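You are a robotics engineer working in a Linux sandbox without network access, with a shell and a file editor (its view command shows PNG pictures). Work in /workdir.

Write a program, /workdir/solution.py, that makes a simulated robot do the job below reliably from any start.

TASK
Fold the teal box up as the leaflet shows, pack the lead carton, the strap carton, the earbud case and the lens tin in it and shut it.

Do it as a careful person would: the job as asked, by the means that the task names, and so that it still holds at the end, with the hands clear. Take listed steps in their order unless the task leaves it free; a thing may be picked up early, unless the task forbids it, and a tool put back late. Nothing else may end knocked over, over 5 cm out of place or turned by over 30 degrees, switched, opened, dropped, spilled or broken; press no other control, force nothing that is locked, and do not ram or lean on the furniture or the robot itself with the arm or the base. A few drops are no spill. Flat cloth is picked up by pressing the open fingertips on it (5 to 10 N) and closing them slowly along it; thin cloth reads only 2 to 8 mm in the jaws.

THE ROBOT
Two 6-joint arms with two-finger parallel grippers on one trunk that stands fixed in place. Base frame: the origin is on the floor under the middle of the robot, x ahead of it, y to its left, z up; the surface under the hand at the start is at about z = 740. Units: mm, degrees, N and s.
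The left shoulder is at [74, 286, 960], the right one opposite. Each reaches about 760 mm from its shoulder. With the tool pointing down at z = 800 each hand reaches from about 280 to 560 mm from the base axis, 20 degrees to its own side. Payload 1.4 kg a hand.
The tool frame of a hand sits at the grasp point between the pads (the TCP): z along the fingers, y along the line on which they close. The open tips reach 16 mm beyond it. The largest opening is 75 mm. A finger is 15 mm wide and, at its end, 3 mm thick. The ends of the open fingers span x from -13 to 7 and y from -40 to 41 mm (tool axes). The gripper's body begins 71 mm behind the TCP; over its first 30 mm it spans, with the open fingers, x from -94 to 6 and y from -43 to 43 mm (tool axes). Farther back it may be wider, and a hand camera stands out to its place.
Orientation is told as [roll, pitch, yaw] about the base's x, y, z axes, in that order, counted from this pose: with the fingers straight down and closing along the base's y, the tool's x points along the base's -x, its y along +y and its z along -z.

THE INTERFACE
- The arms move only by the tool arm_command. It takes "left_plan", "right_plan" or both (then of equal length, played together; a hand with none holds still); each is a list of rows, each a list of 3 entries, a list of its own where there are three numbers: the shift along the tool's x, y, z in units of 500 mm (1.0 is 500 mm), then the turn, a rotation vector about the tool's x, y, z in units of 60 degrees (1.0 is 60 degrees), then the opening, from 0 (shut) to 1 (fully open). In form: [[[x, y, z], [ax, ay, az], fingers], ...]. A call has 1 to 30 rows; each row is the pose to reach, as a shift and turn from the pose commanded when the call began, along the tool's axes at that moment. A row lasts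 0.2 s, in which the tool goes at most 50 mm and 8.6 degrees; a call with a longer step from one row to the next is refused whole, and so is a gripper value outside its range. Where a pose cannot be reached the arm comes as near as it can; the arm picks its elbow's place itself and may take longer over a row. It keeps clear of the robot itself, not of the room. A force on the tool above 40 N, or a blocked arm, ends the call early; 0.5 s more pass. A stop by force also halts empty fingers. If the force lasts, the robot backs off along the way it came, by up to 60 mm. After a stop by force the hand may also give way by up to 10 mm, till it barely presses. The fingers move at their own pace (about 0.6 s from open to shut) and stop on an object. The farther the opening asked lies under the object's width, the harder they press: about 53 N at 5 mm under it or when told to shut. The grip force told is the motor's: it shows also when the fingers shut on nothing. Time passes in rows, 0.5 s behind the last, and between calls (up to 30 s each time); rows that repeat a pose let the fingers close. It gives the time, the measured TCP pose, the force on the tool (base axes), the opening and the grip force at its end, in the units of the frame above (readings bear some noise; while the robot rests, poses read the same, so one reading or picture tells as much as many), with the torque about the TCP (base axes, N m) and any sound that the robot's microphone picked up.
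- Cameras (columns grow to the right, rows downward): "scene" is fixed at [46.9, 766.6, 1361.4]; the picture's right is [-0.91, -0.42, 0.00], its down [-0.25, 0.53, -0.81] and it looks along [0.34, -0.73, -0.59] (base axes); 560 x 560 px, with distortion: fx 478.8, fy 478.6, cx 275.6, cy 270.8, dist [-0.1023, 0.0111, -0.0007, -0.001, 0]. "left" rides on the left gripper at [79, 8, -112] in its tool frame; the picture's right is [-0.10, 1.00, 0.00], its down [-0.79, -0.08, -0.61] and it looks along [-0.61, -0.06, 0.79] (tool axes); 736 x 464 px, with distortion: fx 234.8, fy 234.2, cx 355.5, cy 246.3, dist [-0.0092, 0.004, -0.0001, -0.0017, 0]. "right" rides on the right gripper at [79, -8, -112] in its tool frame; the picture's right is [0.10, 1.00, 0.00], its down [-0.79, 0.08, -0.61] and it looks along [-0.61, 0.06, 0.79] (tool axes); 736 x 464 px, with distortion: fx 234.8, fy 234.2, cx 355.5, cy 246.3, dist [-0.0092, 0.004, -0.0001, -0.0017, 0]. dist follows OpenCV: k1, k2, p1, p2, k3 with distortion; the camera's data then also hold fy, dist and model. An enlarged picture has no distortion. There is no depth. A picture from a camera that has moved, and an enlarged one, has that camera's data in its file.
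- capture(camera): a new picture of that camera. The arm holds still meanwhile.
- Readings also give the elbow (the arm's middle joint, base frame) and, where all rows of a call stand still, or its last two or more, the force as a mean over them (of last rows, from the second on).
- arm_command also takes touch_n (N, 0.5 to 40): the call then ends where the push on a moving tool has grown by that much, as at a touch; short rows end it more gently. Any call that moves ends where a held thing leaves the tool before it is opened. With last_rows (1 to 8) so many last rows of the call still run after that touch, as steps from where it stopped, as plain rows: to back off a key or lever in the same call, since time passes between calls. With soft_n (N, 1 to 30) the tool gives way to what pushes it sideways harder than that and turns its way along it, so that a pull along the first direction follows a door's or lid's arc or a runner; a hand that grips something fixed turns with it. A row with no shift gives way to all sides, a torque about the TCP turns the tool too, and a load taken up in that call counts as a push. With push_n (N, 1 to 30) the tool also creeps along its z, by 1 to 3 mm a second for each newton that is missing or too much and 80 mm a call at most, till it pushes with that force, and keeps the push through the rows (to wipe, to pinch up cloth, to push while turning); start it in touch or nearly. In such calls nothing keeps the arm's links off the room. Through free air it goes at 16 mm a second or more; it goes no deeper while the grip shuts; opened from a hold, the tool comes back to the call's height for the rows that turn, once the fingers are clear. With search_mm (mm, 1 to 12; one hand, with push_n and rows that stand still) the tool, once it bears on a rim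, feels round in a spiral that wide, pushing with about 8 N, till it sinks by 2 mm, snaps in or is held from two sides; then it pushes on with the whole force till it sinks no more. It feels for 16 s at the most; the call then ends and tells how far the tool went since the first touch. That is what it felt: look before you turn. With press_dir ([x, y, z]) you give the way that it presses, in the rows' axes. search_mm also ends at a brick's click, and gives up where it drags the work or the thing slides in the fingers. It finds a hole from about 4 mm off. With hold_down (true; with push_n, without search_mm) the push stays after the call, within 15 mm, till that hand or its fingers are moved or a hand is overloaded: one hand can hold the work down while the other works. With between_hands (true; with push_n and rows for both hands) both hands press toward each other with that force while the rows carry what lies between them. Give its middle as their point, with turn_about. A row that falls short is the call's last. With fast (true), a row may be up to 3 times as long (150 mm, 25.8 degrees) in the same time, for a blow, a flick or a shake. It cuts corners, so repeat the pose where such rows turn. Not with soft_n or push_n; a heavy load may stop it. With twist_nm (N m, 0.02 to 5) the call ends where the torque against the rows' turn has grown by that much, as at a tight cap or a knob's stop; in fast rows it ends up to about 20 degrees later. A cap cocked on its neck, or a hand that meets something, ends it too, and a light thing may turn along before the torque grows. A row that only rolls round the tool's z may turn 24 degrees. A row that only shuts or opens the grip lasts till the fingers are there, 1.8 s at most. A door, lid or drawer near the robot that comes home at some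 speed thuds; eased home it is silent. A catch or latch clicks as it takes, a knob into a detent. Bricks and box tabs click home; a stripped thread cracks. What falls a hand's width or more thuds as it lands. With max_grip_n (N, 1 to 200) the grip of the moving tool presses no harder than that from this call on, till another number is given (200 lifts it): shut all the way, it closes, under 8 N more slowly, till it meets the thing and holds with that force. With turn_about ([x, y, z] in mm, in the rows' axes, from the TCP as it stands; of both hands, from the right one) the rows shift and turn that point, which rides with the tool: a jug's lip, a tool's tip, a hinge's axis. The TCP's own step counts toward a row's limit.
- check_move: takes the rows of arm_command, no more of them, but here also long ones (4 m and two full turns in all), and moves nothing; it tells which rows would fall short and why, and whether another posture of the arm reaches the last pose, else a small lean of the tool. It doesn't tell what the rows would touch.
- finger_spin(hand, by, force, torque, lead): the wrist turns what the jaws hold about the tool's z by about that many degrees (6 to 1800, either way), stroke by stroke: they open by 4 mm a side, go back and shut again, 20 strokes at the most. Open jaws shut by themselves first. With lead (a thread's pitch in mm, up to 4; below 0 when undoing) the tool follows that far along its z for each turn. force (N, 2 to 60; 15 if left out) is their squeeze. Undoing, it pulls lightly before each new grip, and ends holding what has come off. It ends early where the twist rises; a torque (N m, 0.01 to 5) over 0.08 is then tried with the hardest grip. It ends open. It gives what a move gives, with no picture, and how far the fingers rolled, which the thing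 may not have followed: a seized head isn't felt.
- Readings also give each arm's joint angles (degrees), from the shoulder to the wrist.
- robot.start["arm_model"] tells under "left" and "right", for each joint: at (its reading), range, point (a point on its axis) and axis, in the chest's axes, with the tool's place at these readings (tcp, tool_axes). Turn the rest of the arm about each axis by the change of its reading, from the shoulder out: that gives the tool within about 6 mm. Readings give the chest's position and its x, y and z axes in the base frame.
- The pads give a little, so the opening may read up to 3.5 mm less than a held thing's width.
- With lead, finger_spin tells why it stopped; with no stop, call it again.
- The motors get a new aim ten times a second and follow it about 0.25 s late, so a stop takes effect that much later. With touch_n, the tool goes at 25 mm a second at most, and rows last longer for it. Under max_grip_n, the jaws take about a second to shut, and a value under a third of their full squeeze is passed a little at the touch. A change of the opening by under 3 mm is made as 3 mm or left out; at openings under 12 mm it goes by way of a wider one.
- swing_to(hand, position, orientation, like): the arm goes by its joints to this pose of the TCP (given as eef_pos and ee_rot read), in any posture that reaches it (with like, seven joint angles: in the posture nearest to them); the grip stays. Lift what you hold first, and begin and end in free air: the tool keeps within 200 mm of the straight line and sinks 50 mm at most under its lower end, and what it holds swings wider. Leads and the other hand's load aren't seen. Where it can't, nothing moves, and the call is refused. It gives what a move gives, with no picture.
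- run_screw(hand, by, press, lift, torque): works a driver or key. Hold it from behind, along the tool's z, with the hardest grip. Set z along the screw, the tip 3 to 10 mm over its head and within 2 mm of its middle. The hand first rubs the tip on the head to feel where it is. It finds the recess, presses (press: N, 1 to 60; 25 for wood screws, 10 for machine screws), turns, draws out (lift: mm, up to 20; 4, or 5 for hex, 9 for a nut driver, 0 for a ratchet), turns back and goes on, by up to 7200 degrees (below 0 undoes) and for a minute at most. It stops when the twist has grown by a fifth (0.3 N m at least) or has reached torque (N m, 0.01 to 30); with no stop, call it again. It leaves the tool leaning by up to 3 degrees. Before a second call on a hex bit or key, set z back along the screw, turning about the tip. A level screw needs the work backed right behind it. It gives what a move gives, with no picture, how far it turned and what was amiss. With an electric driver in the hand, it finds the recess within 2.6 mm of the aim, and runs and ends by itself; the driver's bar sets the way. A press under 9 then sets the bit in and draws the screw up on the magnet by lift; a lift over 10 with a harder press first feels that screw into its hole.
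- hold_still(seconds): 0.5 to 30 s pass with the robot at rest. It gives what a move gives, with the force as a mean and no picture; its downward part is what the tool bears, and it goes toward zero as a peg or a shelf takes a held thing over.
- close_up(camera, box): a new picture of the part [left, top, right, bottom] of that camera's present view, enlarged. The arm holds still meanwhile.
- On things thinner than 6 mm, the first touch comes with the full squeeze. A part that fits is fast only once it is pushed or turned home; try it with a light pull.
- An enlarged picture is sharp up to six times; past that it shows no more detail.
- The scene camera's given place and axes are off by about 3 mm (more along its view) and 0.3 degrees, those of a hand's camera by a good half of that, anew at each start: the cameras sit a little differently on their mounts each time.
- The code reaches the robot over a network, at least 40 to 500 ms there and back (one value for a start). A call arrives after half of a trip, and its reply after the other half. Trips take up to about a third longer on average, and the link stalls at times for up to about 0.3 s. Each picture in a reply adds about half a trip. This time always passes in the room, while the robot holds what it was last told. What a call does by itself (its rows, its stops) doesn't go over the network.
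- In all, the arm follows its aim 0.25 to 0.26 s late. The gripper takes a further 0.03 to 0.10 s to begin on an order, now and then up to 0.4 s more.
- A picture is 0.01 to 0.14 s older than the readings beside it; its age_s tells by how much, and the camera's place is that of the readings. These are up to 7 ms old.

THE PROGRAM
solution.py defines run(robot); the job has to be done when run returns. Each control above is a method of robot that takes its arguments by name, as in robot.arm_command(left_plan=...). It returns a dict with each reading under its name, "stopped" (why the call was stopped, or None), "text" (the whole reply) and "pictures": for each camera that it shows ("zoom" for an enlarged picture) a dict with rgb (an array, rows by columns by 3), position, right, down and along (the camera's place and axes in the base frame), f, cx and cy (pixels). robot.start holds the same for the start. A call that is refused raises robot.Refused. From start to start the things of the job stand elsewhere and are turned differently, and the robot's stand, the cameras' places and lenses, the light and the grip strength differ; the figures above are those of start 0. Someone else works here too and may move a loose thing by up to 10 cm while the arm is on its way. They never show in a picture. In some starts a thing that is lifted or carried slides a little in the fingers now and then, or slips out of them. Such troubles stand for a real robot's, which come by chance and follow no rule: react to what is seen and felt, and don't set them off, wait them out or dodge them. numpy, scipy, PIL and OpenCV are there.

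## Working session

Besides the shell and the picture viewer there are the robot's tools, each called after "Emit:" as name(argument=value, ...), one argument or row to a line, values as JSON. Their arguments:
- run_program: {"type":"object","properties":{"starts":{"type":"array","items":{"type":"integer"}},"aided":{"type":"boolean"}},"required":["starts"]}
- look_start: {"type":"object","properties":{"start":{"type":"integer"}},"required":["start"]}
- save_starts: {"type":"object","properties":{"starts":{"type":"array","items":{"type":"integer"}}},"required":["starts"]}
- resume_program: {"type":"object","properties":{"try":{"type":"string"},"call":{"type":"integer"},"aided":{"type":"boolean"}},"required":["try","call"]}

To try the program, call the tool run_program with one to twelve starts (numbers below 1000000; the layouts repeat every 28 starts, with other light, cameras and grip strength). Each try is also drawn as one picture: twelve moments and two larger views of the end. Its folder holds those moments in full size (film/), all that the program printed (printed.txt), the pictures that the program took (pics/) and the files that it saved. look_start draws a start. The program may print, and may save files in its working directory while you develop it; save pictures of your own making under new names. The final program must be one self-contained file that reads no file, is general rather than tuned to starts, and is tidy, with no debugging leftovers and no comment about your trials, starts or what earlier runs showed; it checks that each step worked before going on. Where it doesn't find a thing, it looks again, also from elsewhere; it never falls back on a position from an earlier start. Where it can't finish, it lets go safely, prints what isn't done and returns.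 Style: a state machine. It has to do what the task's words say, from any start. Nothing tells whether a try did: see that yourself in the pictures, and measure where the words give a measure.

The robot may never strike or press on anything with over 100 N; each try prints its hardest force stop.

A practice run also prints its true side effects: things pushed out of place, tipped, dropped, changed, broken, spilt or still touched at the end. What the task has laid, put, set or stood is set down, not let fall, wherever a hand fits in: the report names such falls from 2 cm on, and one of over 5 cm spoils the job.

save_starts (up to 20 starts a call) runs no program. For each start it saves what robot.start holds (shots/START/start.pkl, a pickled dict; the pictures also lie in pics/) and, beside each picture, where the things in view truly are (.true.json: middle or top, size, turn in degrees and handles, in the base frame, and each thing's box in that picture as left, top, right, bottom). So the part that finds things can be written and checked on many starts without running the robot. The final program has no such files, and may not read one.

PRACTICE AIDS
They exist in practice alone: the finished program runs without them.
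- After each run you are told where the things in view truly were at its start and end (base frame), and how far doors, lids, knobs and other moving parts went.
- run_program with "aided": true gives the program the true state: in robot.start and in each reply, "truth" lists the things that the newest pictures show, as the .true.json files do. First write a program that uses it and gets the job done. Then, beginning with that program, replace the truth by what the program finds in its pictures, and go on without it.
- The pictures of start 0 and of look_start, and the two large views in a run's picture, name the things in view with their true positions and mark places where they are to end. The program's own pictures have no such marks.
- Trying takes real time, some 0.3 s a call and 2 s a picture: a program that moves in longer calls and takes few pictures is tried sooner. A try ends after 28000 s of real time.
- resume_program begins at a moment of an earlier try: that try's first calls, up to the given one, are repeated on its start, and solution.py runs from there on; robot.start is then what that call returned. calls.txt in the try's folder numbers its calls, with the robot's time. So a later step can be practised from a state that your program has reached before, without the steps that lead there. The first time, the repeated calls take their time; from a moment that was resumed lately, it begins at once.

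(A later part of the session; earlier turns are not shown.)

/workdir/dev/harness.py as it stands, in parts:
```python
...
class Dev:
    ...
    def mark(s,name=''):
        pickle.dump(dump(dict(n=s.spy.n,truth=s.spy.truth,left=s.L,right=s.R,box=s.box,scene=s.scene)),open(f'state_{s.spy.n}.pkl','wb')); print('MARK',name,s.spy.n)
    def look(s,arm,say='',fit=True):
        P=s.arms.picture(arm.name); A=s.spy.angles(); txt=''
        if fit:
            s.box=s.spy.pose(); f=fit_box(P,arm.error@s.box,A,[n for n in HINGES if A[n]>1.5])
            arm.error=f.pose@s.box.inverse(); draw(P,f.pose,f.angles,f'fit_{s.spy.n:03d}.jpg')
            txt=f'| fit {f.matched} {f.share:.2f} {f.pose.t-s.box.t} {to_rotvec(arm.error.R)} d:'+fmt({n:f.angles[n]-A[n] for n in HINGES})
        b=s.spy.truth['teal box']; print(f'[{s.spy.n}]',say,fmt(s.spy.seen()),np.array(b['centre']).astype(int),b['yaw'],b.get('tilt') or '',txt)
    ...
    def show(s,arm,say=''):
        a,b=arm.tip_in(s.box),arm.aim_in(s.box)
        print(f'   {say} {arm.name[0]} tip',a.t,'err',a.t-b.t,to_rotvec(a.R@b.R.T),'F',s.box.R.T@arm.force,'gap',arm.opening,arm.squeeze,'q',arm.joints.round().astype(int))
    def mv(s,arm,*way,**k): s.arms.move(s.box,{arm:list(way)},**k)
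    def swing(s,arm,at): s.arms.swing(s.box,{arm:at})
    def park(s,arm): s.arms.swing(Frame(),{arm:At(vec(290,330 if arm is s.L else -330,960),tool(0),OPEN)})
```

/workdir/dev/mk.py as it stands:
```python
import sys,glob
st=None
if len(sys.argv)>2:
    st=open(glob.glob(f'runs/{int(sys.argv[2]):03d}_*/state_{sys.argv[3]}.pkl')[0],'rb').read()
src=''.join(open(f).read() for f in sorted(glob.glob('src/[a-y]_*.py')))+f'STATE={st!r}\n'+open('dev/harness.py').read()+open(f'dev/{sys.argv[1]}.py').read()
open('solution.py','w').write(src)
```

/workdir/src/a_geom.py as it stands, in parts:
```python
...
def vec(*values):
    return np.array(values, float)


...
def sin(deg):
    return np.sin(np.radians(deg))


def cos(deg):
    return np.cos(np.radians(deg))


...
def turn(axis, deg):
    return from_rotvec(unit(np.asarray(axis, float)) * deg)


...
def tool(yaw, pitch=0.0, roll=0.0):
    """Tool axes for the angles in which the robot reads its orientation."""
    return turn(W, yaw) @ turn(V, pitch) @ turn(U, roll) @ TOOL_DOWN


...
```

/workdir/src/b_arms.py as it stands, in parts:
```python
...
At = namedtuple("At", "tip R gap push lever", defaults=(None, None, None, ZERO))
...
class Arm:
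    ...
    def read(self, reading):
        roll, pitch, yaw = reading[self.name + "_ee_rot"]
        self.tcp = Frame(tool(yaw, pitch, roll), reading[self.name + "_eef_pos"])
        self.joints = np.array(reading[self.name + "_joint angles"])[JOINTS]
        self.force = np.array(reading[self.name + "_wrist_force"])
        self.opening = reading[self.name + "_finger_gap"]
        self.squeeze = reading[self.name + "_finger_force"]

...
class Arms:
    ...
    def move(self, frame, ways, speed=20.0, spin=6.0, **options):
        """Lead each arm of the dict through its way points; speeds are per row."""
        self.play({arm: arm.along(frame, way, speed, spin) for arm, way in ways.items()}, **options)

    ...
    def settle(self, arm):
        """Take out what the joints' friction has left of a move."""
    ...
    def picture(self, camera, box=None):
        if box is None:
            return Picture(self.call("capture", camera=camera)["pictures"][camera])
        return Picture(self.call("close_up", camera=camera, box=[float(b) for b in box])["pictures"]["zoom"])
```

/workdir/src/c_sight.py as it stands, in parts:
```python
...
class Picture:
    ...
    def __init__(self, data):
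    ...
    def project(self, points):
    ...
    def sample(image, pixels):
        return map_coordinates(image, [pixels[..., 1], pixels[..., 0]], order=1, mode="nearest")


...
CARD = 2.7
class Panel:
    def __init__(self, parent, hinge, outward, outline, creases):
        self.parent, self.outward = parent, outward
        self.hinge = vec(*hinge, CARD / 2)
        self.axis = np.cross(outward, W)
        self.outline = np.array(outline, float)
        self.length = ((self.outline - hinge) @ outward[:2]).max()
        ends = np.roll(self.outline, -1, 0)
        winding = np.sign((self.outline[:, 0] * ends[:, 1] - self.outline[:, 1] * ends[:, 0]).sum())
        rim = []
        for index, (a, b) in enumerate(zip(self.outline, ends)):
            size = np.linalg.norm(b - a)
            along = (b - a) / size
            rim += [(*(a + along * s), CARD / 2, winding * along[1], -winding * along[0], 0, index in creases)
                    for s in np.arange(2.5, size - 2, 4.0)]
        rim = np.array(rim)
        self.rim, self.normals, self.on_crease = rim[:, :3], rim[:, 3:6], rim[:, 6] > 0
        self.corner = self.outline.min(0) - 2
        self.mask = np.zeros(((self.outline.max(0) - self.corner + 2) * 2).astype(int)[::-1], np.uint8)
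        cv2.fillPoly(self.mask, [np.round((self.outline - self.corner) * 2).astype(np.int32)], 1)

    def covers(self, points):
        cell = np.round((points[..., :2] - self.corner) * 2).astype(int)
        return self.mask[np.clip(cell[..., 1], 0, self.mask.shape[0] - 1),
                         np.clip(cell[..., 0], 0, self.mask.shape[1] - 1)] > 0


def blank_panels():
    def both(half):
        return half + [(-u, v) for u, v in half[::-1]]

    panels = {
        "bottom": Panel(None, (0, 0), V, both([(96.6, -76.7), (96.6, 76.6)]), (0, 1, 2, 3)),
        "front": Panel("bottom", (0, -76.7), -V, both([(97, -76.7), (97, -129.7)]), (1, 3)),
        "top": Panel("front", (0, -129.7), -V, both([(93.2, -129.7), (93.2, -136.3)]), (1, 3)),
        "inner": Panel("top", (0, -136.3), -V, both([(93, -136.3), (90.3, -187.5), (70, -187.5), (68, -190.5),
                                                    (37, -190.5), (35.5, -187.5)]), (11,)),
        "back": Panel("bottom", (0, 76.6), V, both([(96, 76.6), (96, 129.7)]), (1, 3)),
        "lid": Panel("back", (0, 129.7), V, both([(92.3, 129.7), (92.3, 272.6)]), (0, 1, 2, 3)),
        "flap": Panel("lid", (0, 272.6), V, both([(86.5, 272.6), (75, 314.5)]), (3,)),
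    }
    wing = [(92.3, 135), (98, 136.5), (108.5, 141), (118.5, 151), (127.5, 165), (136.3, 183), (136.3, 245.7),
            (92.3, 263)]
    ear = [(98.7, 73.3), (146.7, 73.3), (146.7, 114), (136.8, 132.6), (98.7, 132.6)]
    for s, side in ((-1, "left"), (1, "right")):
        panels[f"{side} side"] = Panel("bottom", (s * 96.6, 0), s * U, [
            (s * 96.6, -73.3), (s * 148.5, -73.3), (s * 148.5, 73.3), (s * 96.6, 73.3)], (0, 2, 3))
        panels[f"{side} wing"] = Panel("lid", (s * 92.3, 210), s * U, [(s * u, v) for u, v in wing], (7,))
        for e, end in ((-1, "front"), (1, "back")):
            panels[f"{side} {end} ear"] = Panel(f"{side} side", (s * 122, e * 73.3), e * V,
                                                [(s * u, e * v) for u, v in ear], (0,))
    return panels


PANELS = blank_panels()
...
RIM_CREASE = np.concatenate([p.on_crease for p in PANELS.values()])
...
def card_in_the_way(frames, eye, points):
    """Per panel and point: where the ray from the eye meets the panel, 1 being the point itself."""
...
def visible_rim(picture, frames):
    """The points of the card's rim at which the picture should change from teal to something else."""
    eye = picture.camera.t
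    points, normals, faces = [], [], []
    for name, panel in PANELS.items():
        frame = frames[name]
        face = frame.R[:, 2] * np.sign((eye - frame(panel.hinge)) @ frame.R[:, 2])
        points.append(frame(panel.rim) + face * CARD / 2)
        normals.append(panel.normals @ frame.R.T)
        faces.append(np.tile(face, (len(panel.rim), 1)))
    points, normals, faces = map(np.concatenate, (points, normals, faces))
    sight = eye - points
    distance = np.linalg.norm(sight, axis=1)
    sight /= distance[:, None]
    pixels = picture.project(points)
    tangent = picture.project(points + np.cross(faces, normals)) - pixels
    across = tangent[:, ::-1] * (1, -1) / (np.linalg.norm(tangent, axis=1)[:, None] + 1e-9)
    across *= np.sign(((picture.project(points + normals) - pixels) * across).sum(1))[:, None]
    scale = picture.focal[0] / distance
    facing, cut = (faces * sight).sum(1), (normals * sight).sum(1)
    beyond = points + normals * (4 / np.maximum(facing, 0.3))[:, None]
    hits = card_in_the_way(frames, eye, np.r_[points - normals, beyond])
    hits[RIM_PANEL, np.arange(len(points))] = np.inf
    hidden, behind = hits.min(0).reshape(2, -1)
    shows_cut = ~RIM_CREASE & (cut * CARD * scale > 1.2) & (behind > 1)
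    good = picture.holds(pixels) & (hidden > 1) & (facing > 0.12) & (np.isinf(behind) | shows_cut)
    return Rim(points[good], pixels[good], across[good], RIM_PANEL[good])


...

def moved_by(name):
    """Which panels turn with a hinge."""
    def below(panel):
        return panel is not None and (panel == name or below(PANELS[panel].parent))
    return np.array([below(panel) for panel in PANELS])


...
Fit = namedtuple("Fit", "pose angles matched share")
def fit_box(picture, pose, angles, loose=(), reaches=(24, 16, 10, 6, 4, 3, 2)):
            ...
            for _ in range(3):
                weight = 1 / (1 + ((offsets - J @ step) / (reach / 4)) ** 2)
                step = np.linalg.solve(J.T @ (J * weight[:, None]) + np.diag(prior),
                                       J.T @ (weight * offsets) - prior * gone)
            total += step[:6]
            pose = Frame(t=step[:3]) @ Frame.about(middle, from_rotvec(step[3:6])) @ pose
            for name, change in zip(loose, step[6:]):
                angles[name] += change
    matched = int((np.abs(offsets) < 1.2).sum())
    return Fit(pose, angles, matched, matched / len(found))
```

View /workdir/tmp/b.jpg

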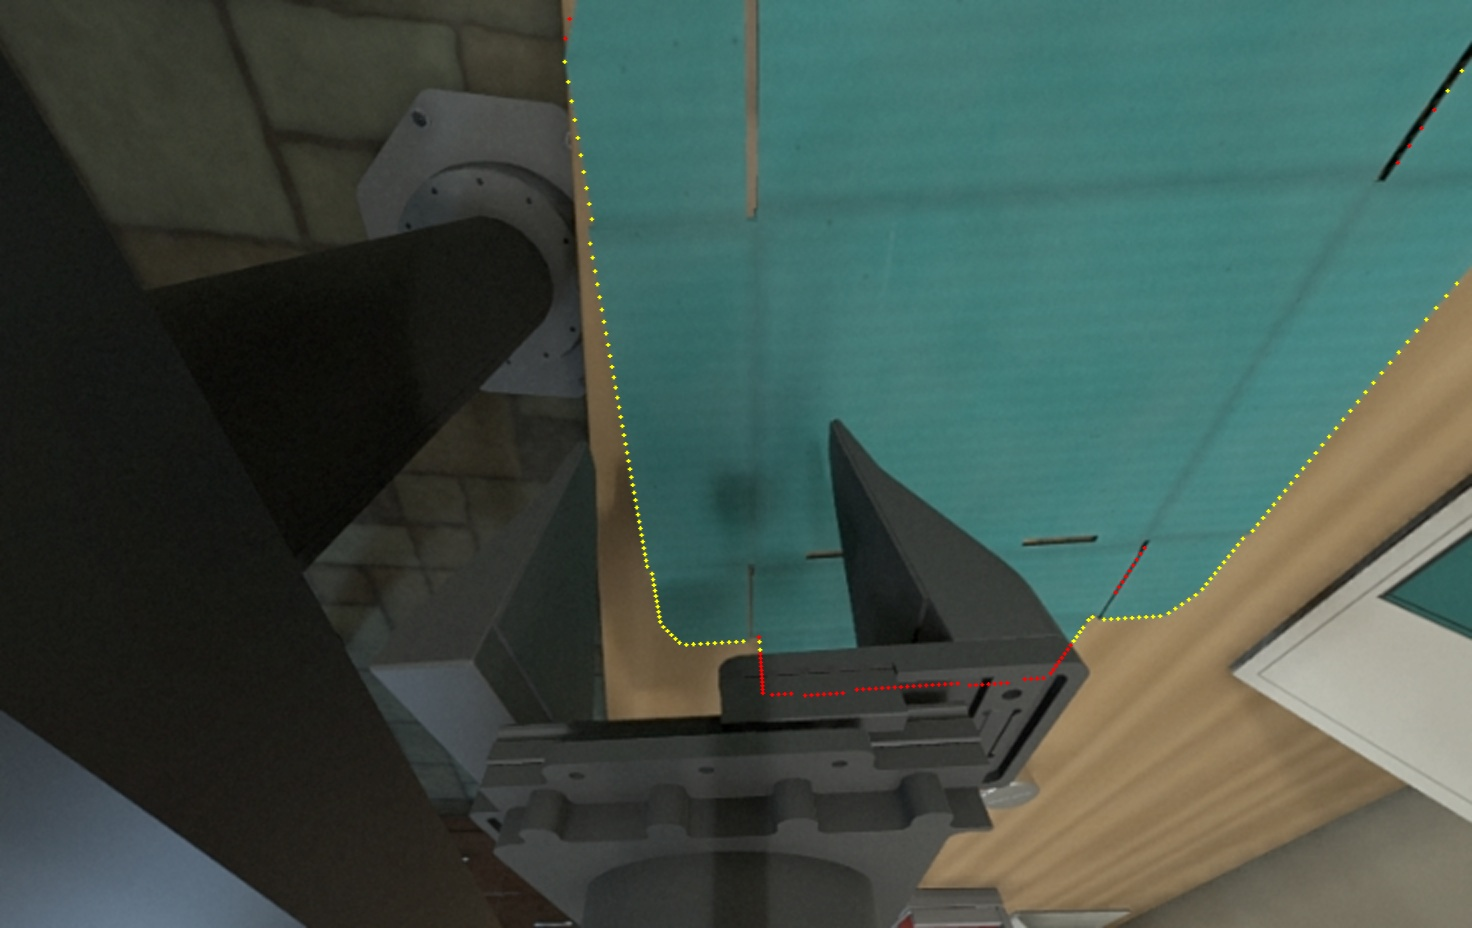

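View /workdir/tmp/a.png

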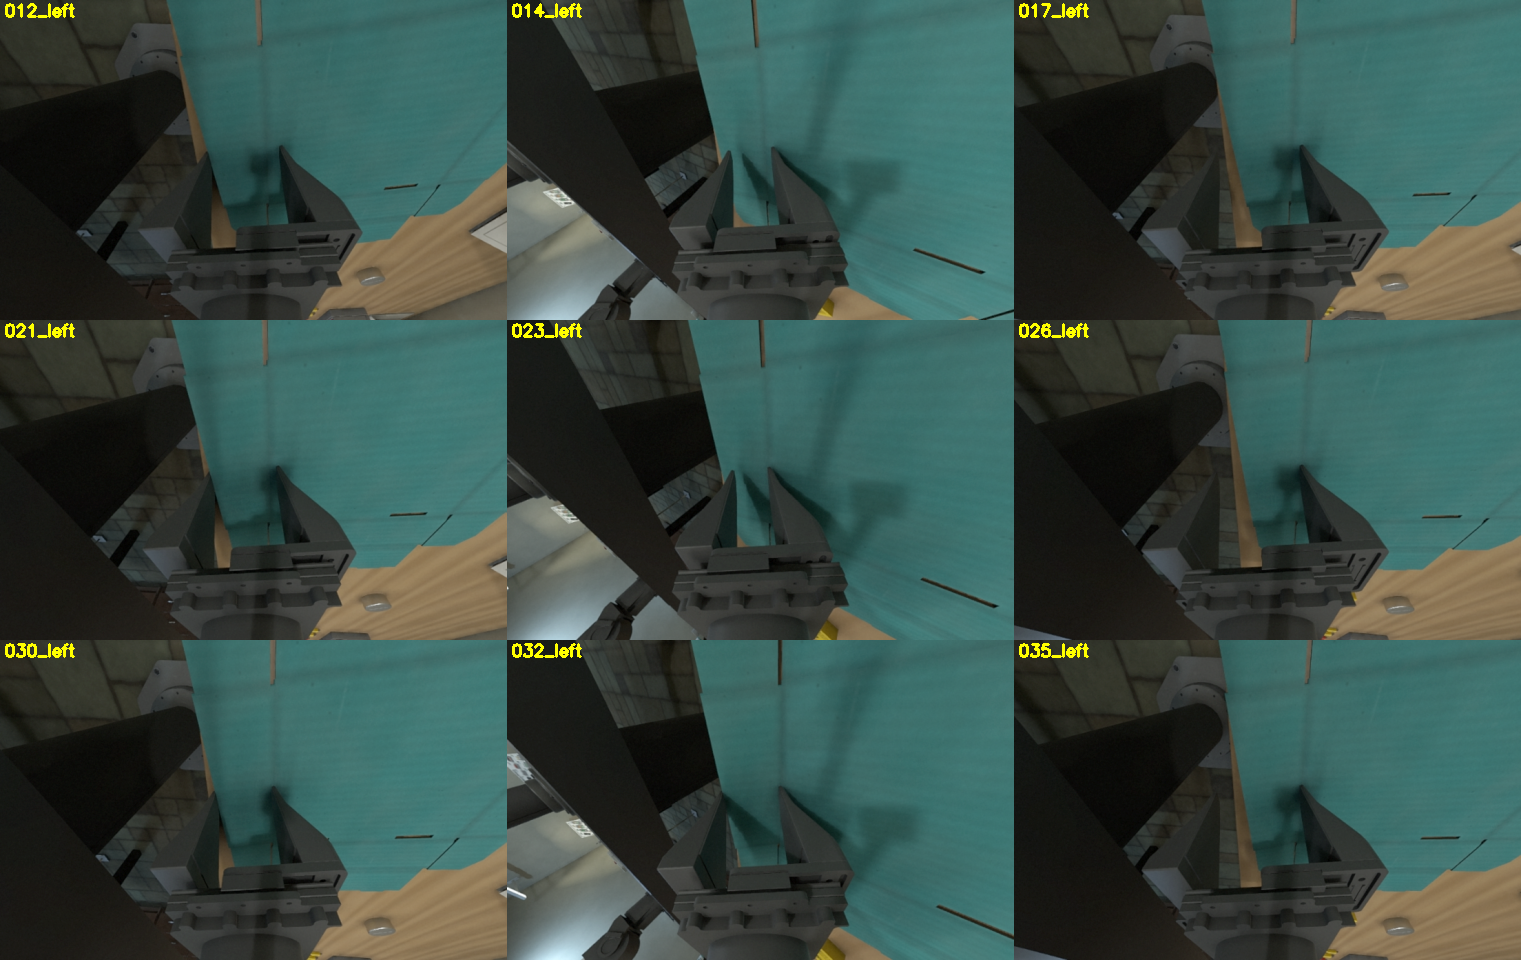

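```bash
cd /workdir && python3 - <<'E'
s=open('src/c_sight.py').read()
s=s.replace('''    def __init__(self, parent, hinge, outward, outline, creases):''','''    def __init__(self, parent, hinge, outward, outline, creases, holes=()):''')
old=s[s.index("        ends = np.roll(self.outline"):s.index("    def covers")]
new='''        rim = np.array(self.rim_of(self.outline, creases, 1)
                       + [point for hole in holes for point in self.rim_of(np.array(hole), (), -1)])
        self.rim, self.normals, self.on_crease = rim[:, :3], rim[:, 3:6], rim[:, 6] > 0
        self.corner = self.outline.min(0) - 2
        self.mask = np.zeros(((self.outline.max(0) - self.corner + 2) * 2).astype(int)[::-1], np.uint8)
        cv2.fillPoly(self.mask, [np.round((np.array(line) - self.corner) * 2).astype(np.int32)
                                 for line in (outline, *holes)], 1)

    @staticmethod
    def rim_of(line, creases, side):
        ends = np.roll(line, -1, 0)
        side = side * np.sign((line[:, 0] * ends[:, 1] - line[:, 1] * ends[:, 0]).sum())
        rim = []
        for index, (a, b) in enumerate(zip(line, ends)):
            size = np.linalg.norm(b - a)
            along = (b - a) / size
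            rim += [(*(a + along * s), CARD / 2, side * along[1], -side * along[0], 0, index in creases)
                    for s in np.arange(2.5, size - 2.5, 4.0)]
        return rim

'''
s=s.replace(old,new)
s=s.replace('''(96.6, 76.6)]), (0, 1, 2, 3)),''','''(96.6, 76.6)]), (0, 1, 2, 3), slots),''')
s=s.replace('''    panels = {
        "bottom"''','''    slots = [[(s * 34.7, -73.5), (s * 71.3, -73.5), (s * 71.3, -69), (s * 34.7, -69)] for s in (-1, 1)]
    panels = {
        "bottom"''')
old=s[s.index("    across *= np.sign"):s.index("    hits = card_in_the_way(frames, eye, np.r_")]
new='''    stretch = ((picture.project(points + normals) - pixels) * across).sum(1)
    across *= np.sign(stretch)[:, None]
    scale = picture.focal[0] / distance
    facing, cut = (faces * sight).sum(1), (normals * sight).sum(1)
    beyond = points + normals * np.clip(1.6 / (np.abs(stretch) + 1e-6), 1.2, 12)[:, None] - faces * CARD / 2
'''
s=s.replace(old,new)
s=s.replace("np.r_[points - normals, beyond])","np.r_[points - normals - faces * CARD / 2, beyond])")
s=s.replace("shows_cut = ~RIM_CREASE & (cut * CARD * scale > 1.2) & (behind > 1)","shows_cut = ~RIM_CREASE & (cut * CARD * scale > 1.2) & (behind > 1.01)")
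s=s.replace("(hidden > 1) &","(hidden > 0.995) &")
s=s.replace('''    matched = int((np.abs(offsets) < 1.2).sum())
    return Fit(pose, angles, matched, matched / len(found))''','''    matched = int((np.abs(offsets) < 1.2).sum())
    return Fit(pose, angles, matched, matched / max(matched, unveiled(picture, rim).sum(), 1))''')
s=s.replace('''def moved_by(name):''','''def unveiled(picture, rim):
    """Which rim points are not behind the grey robot."""
    inside = picture.sample(picture.teal, rim.pixels - 2 * rim.across)
    outside = picture.sample(picture.teal, rim.pixels + 2 * rim.across)
    return (inside > 0.3) | (inside < -0.15) | (outside < -0.15)


def moved_by(name):''')
open('src/c_sight.py','w').write(s)
E
cat > dev/p2.py <<'E'
def side_two(G,name,lifter,holder,tops,N=6):
    p=PANELS[name]; s=p.outward[0]
    Rh=tool(90,-30); hold=vec(-s*25,-40,CARD)
    def at(th,F=0,gap=26,dz=0,out=0):
        lean=np.interp(th,[0,50,110],[-6,-6,0] if s>0 else [-15,-15,0]); Q=turn(p.axis,lean)@tool(-90,-25); y=Q[:,1]*np.sign(Q[:,1]@p.outward)
        if th<=90: tip=p.hinge+p.outward*(p.length*cos(th)+CARD/2*sin(th)+out)+W*(p.length*sin(th)-CARD/2*cos(th)-np.interp(th,[45,90],[0,14])+dz)
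        else: tip=p.hinge+p.outward*(38*cos(th)+CARD/2*sin(th))+W*(38*sin(th)-CARD/2*cos(th))
        tip=tip+V*35
        if th<90: push=-p.outward*np.interp(th,[0,40,90],[N,N,3.5])+W*np.interp(th,[0,3,20,50,90],[-1,1,2,1,0])
        else: push=3.5*(-p.outward*sin(th)+W*cos(th))
        return At(tip-y*gap/2,Q,gap,push*F,y*gap/2)
    G.arms.swing(G.box,{lifter:at(0,dz=130),holder:At(hold+vec(0,-70,110),Rh,60)}); G.look(lifter,'L'); G.look(holder,'H')
    G.arms.move(G.box,{lifter:[at(0,dz=25,out=7)],holder:[At(hold+W*15)]}); G.look(lifter,'L')
    G.mv(lifter,at(0,dz=7,out=7)); G.arms.settle(lifter); G.show(lifter)
    G.arms.move(G.box,{lifter:[at(0,out=7)._replace(push=-W*2.5)],holder:[At(hold),At(push=-W*25)]},speed=4); G.show(lifter); G.show(holder)
    G.mv(lifter,at(0,out=0)._replace(push=-W*2-p.outward*2),at(0,1),at(0,1),speed=3); G.look(lifter,'pre',False); G.show(lifter); G.mark()
    cur=0
    for top in tops:
        G.mv(lifter,*[at(t,1) for t in np.arange(cur+5,top+1,5)],speed=5); G.look(lifter,f'to {top}',False); G.show(lifter); cur=top
        if top>=90:
            cur=top-65; G.mv(lifter,*[at(t,0) for t in np.arange(top,cur-1,-5)],speed=6); G.look(lifter,'rest',False)
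    return at
E
cat dev/p2.py > dev/e12.py; cat >> dev/e12.py <<'E'
def run(robot):
    G=Dev(robot); L,R=G.L,G.R
    G.park(R)
    at=side_two(G,'left side',L,R,(20,50,90,110,130,150))
    G.mark()
E
python3 dev/mk.py e12
```

```text
(no output)
```

Emit:
run_program(
  starts=[0],
  aided=true,
)

```text
start 0: the program crashed; ended at 15 s after 8 calls; force stops 0; side effects: none; picture: runs/025_start0/film.png
truly, at the start (base frame, mm): teal box middle [411.0, 96.0, 741.0], turned 8.0 degrees; lead carton middle [417.0, -174.0, 750.0], turned 153.0 degrees; teal box inside top [411.0, 98.0, 743.0], turned 8.0 degrees; strap carton middle [302.0, -185.0, 748.0], turned 4.0 degrees; earbud case middle [382.0, -249.0, 750.0], turned 7.0 degrees; lens tin middle [555.0, -209.0, 749.0], turned -145.0 degrees; teal box left side middle [289.0, 79.0, 741.0], turned to 0.0 degrees (shut 90.0, open 0.0); teal box left front ear middle [303.0, -22.0, 741.0], turned to -0.0 degrees (shut 90.0, open 0.0); teal box left back ear middle [275.0, 181.0, 741.0], turned to 0.0 degrees (shut 90.0, open 0.0); teal box front wall middle [425.0, -6.0, 741.0], turned to -0.0 degrees (shut 90.0, open 0.0); teal box wall top middle [429.0, -36.0, 741.0], turned to -0.0 degrees (shut 90.0, open 0.0); teal box back wall middle [397.0, 199.0, 741.0], turned to -0.0 degrees (shut 90.0, open 0.0); teal box inner wall middle [434.0, -65.0, 741.0], turned to -0.0 degrees (shut 90.0, open 0.0); teal box left lid wing middle [271.0, 283.0, 741.0], turned to 0.0 degrees (shut 90.0, open 0.0); teal box lid middle [383.0, 296.0, 741.0], turned to 0.0 degrees (shut 90.0, open 0.0); teal box right side middle [533.0, 113.0, 741.0], turned to 0.0 degrees (shut 90.0, open 0.0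)
truly, at the end (base frame, mm): teal box middle [411.0, 96.0, 741.0], turned 8.0 degrees; lead carton middle [417.0, -174.0, 750.0], turned 153.0 degrees; teal box inside top [411.0, 98.0, 743.0], turned 8.0 degrees; strap carton middle [302.0, -185.0, 748.0], turned 4.0 degrees; earbud case middle [382.0, -249.0, 750.0], turned 7.0 degrees; lens tin middle [555.0, -209.0, 749.0], turned -145.0 degrees; teal box left side middle [289.0, 79.0, 741.0], turned to 0.0 degrees (shut 90.0, open 0.0); teal box front wall middle [425.0, -6.0, 741.0], turned to -0.0 degrees (shut 90.0, open 0.0); teal box left back ear middle [275.0, 181.0, 741.0], turned to 0.0 degrees (shut 90.0, open 0.0); teal box wall top middle [429.0, -36.0, 741.0], turned to -0.0 degrees (shut 90.0, open 0.0); teal box right front ear middle [547.0, 12.0, 741.0], turned to -0.0 degrees (shut 90.0, open 0.0); teal box right side middle [533.0, 113.0, 741.0], turned to 0.0 degrees (shut 90.0, open 0.0); teal box inner wall middle [434.0, -65.0, 741.0], turned to -0.0 degrees (shut 90.0, open 0.0); teal box left front ear middle [303.0, -22.0, 741.0], turned to -0.0 degrees (shut 90.0, open 0.0); teal box back wall middle [397.0, 199.0, 741.0], turned to -0.0 degrees (shut 90.0, open 0.0); teal box left lid wing middle [271.0, 283.0, 741.0], turned to 0.0 degrees (shut 90.0, open 0.0)
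truly, parts that move: teal box left side turns from 90 (shut) to 0 (open) degrees: 0 at the start, 0 to 0 on the way, 0 at the end; teal box left front ear turns from 90 (shut) to 0 (open) degrees: -0 at the start, -0 to -0 on the way, -0 at the end; teal box left back ear turns from 90 (shut) to 0 (open) degrees: 0 at the start, 0 to 0 on the way, 0 at the end; teal box front wall turns from 90 (shut) to 0 (open) degrees: -0 at the start, -0 to -0 on the way, -0 at the end; teal box wall top turns from 90 (shut) to 0 (open) degrees: -0 at the start, -0 to -0 on the way, -0 at the end; teal box back wall turns from 90 (shut) to 0 (open) degrees: -0 at the start, -0 to -0 on the way, -0 at the end; teal box inner wall turns from 90 (shut) to 0 (open) degrees: -0 at the start, -0 to -0 on the way, -0 at the end; teal box left lid wing turns from 90 (shut) to 0 (open) degrees: 0 at the start, 0 to 0 on the way, 0 at the end
[3] L  [411  96 741] 8.0  | fit 217 0.84 [  4.8 -19.4  17.7] [-1.1 -2.8 -2.1] d:
[4] H  [411  96 741] 8.0  | fit 263 0.75 [ 8.2 12.6  4.6] [ 1.3 -4.4  1.6] d:
[6] L  [411  96 741] 8.0  | fit 173 0.78 [ -2.5 -21.2  16.6] [-1.1 -2.6 -2.2] d:
    l tip [-138.9   24.9   15.8] err [  4.  -10.1   5.5] [-2.  -0.9  0.2] F [ 1.4 -0.4 -2.7] gap 26.4 0.2 q [ 50   9 156 -18  88 -37]
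Traceback (most recent call last):
  File "solution.py", line 618, in run
    at=side_two(G,'left side',L,R,(20,50,90,110,130,150))
  File "solution.py", line 607, in side_two
    G.arms.move(G.box,{lifter:[at(0,out=7)._replace(push=-W*2.5)],holder:[At(hold),At(push=-W*25)]},speed=4); G.show(lifter); G.show(holder)
                                                                                   ~~^^^^^^^^^^^^
TypeError: At.__new__() missing 1 required positional argument: 'tip'
```

```bash
cd /workdir; ls; ls src dev runs | head -100; cat src/a_geom.py src/b_arms.py
```

```text
dev
pics
runs
shots
solution.py
src
start0
tmp
dev:
e1.py
e10.py
e11.py
e12.py
e2.py
e3.py
e4.py
e5.py
e6.py
e7.py
e8.py
e9.py
fit0.py
harness.py
lib0.py
lib1.py
load.py
mk.py
model0.py
p1.py
p2.py
rect.py
sheet.py
sum.py
t1.py
t2.py
t3.py
t4.py
t5.py
t6.py
t7.py
top.py

runs:
003_start2
004_start2
005_start12
006_start9
007_start9
008_start9
009_start9
010_start9
011_start9
012_start9
013_start9
014_start9
015_start9
016_start9
017_start9
018_start9
019_start9
020_start9
021_start9
022_start9
023_start9
024_start0
025_start0

src:
a_geom.py
b_arms.py
c_sight.py
from collections import namedtuple

import cv2
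import numpy as np
from scipy.ndimage import map_coordinates
from scipy.spatial.transform import Rotation

TABLE_Z = 740.0
U, V, W = np.eye(3)
ZERO = np.zeros(3)
TOOL_DOWN = np.diag([-1.0, 1.0, -1.0])
HANDS = ("left", "right")


class Trouble(Exception):
    """A step cannot be done or did not work."""


# ---------------------------------------------------------------- geometry

def vec(*values):
    return np.array(values, float)


def unit(a):
    return a / np.linalg.norm(a)


def sin(deg):
    return np.sin(np.radians(deg))


def cos(deg):
    return np.cos(np.radians(deg))


def wrap(deg, period=360.0):
    return (deg + period / 2) % period - period / 2


def from_rotvec(deg):
    return cv2.Rodrigues(np.radians(np.asarray(deg, float)))[0]


def to_rotvec(R):
    return np.degrees(Rotation.from_matrix(R).as_rotvec())


def turn(axis, deg):
    return from_rotvec(unit(np.asarray(axis, float)) * deg)


def heading(direction):
    return np.degrees(np.arctan2(direction[1], direction[0]))


def tool(yaw, pitch=0.0, roll=0.0):
    """Tool axes for the angles in which the robot reads its orientation."""
    return turn(W, yaw) @ turn(V, pitch) @ turn(U, roll) @ TOOL_DOWN


class Frame:
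    """A rigid placement: local coordinates to outer ones."""

    def __init__(self, R=np.eye(3), t=ZERO):
        self.R, self.t = np.array(R, float), np.array(t, float)

    def __call__(self, points):
        return np.asarray(points, float) @ self.R.T + self.t

    def __matmul__(self, other):
        return Frame(self.R @ other.R, self(other.t))

    def inverse(self):
        return Frame(self.R.T, -self.R.T @ self.t)

    @staticmethod
    def about(point, R):
        return Frame(R, point - R @ point)

    @staticmethod
    def on_table(x, y, yaw):
        return Frame(turn(W, yaw), (x, y, TABLE_Z))

    @property
    def yaw(self):
        return heading(self.R[:, 0])


# -------------------------------------------------------------------- arms

JOINTS = [0, 1, 3, 4, 5, 6]                       # the readings that belong to moving joints
JOINT_PLAY = vec(0.32, 1.45, 0.75, 0.78, 0.88, 0.85)  # degrees by which friction holds a joint back
JOINT_SAG = vec(0.0, 0.22, 0.08, 0.08, 0.0, 0.0)
JOINT_STIFFNESS = vec(80, 80, 80, 11, 11, 11)     # N m / rad
TIP = 16.0                                        # fingertips beyond the TCP
OPEN = 75.0

# A way point: the middle between the fingertips, the tool axes, the opening, the force that the
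# hand is to exert and its point of attack seen from that middle. None keeps the last value.
At = namedtuple("At", "tip R gap push lever", defaults=(None, None, None, ZERO))


class Chain:
    """Kinematics of one arm, from the model that the robot tells."""

    def __init__(self, model, chest):
        self.zero = np.array(model["at"])[JOINTS]
        self.low, self.high = np.array(model["range"], float)[JOINTS].T
        self.points = chest(np.array(model["point"])[JOINTS])
        self.axes = np.array([unit(chest.R @ a) for a in np.array(model["axis"])[JOINTS]])
        axes = Rotation.from_matrix(np.array(model["tool_axes"]).T).as_matrix()
        self.tcp = chest @ Frame(axes, model["tcp"])

    def forward(self, q):
        """The TCP's frame, and each joint's point and axis."""
        R, t, points, axes = np.eye(3), ZERO, [], []
        for point, axis, angle in zip(self.points, self.axes, q - self.zero):
            points.append(R @ point + t)
            axes.append(R @ axis)
            Q = from_rotvec(axis * angle)
            R, t = R @ Q, t + R @ (point - Q @ point)
        return Frame(R, t) @ self.tcp, np.array(points), np.array(axes)

    def inverse(self, goal, q, margin=1.0):
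        """Joint angles near q for a TCP frame, and how far they miss it."""
        for _ in range(30):
            tcp, points, axes = self.forward(q)
            miss = np.r_[goal.t - tcp.t, np.radians(to_rotvec(goal.R @ tcp.R.T)) * 200]
            if np.linalg.norm(miss) < 0.1:
                break
            J = np.vstack([np.cross(axes, tcp.t - points).T, axes.T * 200])
            step = np.degrees(np.linalg.solve(J.T @ J + 25 * np.eye(6), J.T @ miss))
            q = np.clip(q + step * min(1, 20 / np.abs(step).max()), self.low + margin, self.high - margin)
        return q, np.linalg.norm(miss)

    def solve(self, goal):
        """Like inverse, from the usual elbow-up posture."""
        shoulder, _, _ = self.points[0], None, None
        bearing = heading(goal.t - shoulder)
        roll = wrap(heading(goal.R[:, 1]) - 90 - bearing)
        return self.inverse(goal, vec(-bearing, 40, 95, 35, 90, np.clip(-roll, -110, 110)))


class Arm:
    """One arm: what it is meant to do, what it was told, and what it reads."""

    def __init__(self, name, reading):
        self.name = name
        chest = Frame(np.array(reading["chest axes"]).T, reading["chest position"])
        self.chain = Chain(reading["arm_model"][name], chest)
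        self.error = Frame()        # base frame to this arm's own idea of it
        self.gap = OPEN
        self.read(reading)
        self.start_over()

    def read(self, reading):
        roll, pitch, yaw = reading[self.name + "_ee_rot"]
        self.tcp = Frame(tool(yaw, pitch, roll), reading[self.name + "_eef_pos"])
        self.joints = np.array(reading[self.name + "_joint angles"])[JOINTS]
        self.force = np.array(reading[self.name + "_wrist_force"])
        self.opening = reading[self.name + "_finger_gap"]
        self.squeeze = reading[self.name + "_finger_force"]

    def start_over(self):
        self.told, self.aim = self.tcp, self.joints
        self.sense, self.trim, self.load = np.zeros(6), np.zeros(6), np.zeros(6)

    def tip_in(self, frame, tcp=None):
        """The frame of the fingertips' middle, as measured, in the given frame."""
        return (self.error @ frame).inverse() @ (tcp or self.tcp) @ Frame(t=W * TIP)

    def aim_in(self, frame):
        return self.tip_in(frame, self.chain.forward(self.aim)[0])

    def tcp_for(self, frame, tip, R):
        return self.error @ frame @ Frame(R, tip - TIP * R[:, 2])

    def row(self, q, load, gap):
        """The pose to tell so that the soft, sticky joints come to q and exert the load."""
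        self.sense = np.clip(self.sense + (q - self.aim) / 0.25, -1, 1)
        self.aim, self.load, self.gap = q, load, gap
        tcp, points, axes = self.chain.forward(q)
        torque = np.cross(axes, (tcp(W * TIP) - points) / 1000) @ load[:3] + axes @ load[3:]
        told = q + JOINT_PLAY * self.sense - JOINT_SAG + self.trim + np.degrees(torque / JOINT_STIFFNESS)
        return self.chain.forward(np.clip(told, self.chain.low + 0.5, self.chain.high - 0.5))[0], gap

    def along(self, frame, way, speed, spin):
        """Joint angles, loads and openings for straight lines through the way points."""
        now, q, load, gap, steps = self.aim_in(frame), self.aim, self.load, self.gap, []
        for at in way:
            goal = Frame(now.R if at.R is None else at.R, now.t if at.tip is None else at.tip)
            new_gap = gap if at.gap is None else at.gap
            new_load = load if at.push is None else np.r_[
                frame.R @ at.push, frame.R @ np.cross(at.lever, at.push) / 1000]
            swing = to_rotvec(goal.R @ now.R.T)
            count = int(np.ceil(max(np.linalg.norm(goal.t - now.t) / speed, np.linalg.norm(swing) / spin,
                                    np.linalg.norm((new_load - load)[:3]) / 5, 1) - 1e-3))
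            for s in np.arange(1, count + 1) / count:
                tcp = self.tcp_for(frame, now.t + s * (goal.t - now.t), from_rotvec(s * swing) @ now.R)
                q, miss = self.chain.inverse(tcp, q)
                if miss > 6:
                    raise Trouble(f"the {self.name} hand cannot reach {tcp.t.round()} {q.round()}")
                steps.append((q, load + s * (new_load - load), gap + s * (new_gap - gap) if new_gap else 0.0))
            now, load, gap = goal, new_load, new_gap
        return steps

    def across(self, frame, at):
        """The same for a swing by the joints, through free air."""
        goal = self.tcp_for(frame, at.tip, at.R)
        q, miss = self.chain.solve(goal)
        if miss > 6:
            raise Trouble(f"the {self.name} hand cannot reach {goal.t.round()} {q.round()}")
        count = int(np.ceil(max(np.abs(q - self.aim) / vec(4, 4, 4, 6, 6, 7)) + 1e-6))
        gap = self.gap if at.gap is None else at.gap
        return [(self.aim + s * (q - self.aim), np.zeros(6), gap) for s in np.arange(1, count + 1) / count]


class Arms:
    """Sends the motions of both arms and takes their pictures."""

    def __init__(self, robot):
        self.robot = robot
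        self.left, self.right = (Arm(name, robot.start) for name in HANDS)

    def call(self, control, **arguments):
        reply = getattr(self.robot, control)(**arguments)
        if "left_eef_pos" in reply:
            self.left.read(reply)
            self.right.read(reply)
        return reply

    def move(self, frame, ways, speed=20.0, spin=6.0, **options):
        """Lead each arm of the dict through its way points; speeds are per row."""
        self.play({arm: arm.along(frame, way, speed, spin) for arm, way in ways.items()}, **options)

    def swing(self, frame, goals):
        self.play({arm: arm.across(frame, at) for arm, at in goals.items()})

    def settle(self, arm):
        """Take out what the joints' friction has left of a move."""
        miss = arm.aim - arm.joints
        off = np.abs(miss) > vec(0.12, 0.12, 0.15, 0.35, 0.35, 0.6)
        if off.any():
            onward = off & (miss * arm.sense > 0.9 * np.abs(miss))
            arm.trim = np.where(onward, miss, 0.0)
            arm.sense = np.where(off, np.sign(miss), arm.sense)
            self.play({arm: [(arm.aim, arm.load, arm.gap)] * 2})
            arm.trim = np.zeros(6)

    def play(self, steps, **options):
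        rows = {arm: self.short_rows(arm.told, [arm.row(*step) for step in own]) for arm, own in steps.items()}
        count = max(len(own) for own in rows.values())
        for first in range(0, count, 30):
            plans = {}
            for arm, own in rows.items():
                part = (own + own[-1:] * count)[first:min(first + 30, count)]
                back = arm.told.inverse()
                plans[arm.name + "_plan"] = [[(back(pose.t) / 500).tolist(), (to_rotvec(back.R @ pose.R) / 60).tolist(),
                                              float(np.clip(gap / OPEN, 0, 1))] for pose, gap in part]
                arm.told = part[-1][0]
            reply = self.call("arm_command", **plans, **options)
            if reply["stopped"] or "out of reach" in reply["text"]:
                for arm in rows:
                    arm.start_over()
                why = [line for line in reply["text"].splitlines() if "out of reach" in line]
                raise Trouble(f"a move ended early: {reply['stopped'] or why[0]}")

    @staticmethod
    def short_rows(last, rows):
        """Split the rows that are longer than the robot takes them."""
        result = []
        for pose, gap in rows:
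            shift, swing = pose.t - last.t, to_rotvec(pose.R @ last.R.T)
            count = int(max(np.linalg.norm(shift) / 48, np.linalg.norm(swing) / 8.4)) + 1
            result += [(Frame(from_rotvec(s * swing) @ last.R, last.t + s * shift), gap)
                       for s in np.arange(1, count + 1) / count]
            last = pose
        return result

    def picture(self, camera, box=None):
        if box is None:
            return Picture(self.call("capture", camera=camera)["pictures"][camera])
        return Picture(self.call("close_up", camera=camera, box=[float(b) for b in box])["pictures"]["zoom"])
```

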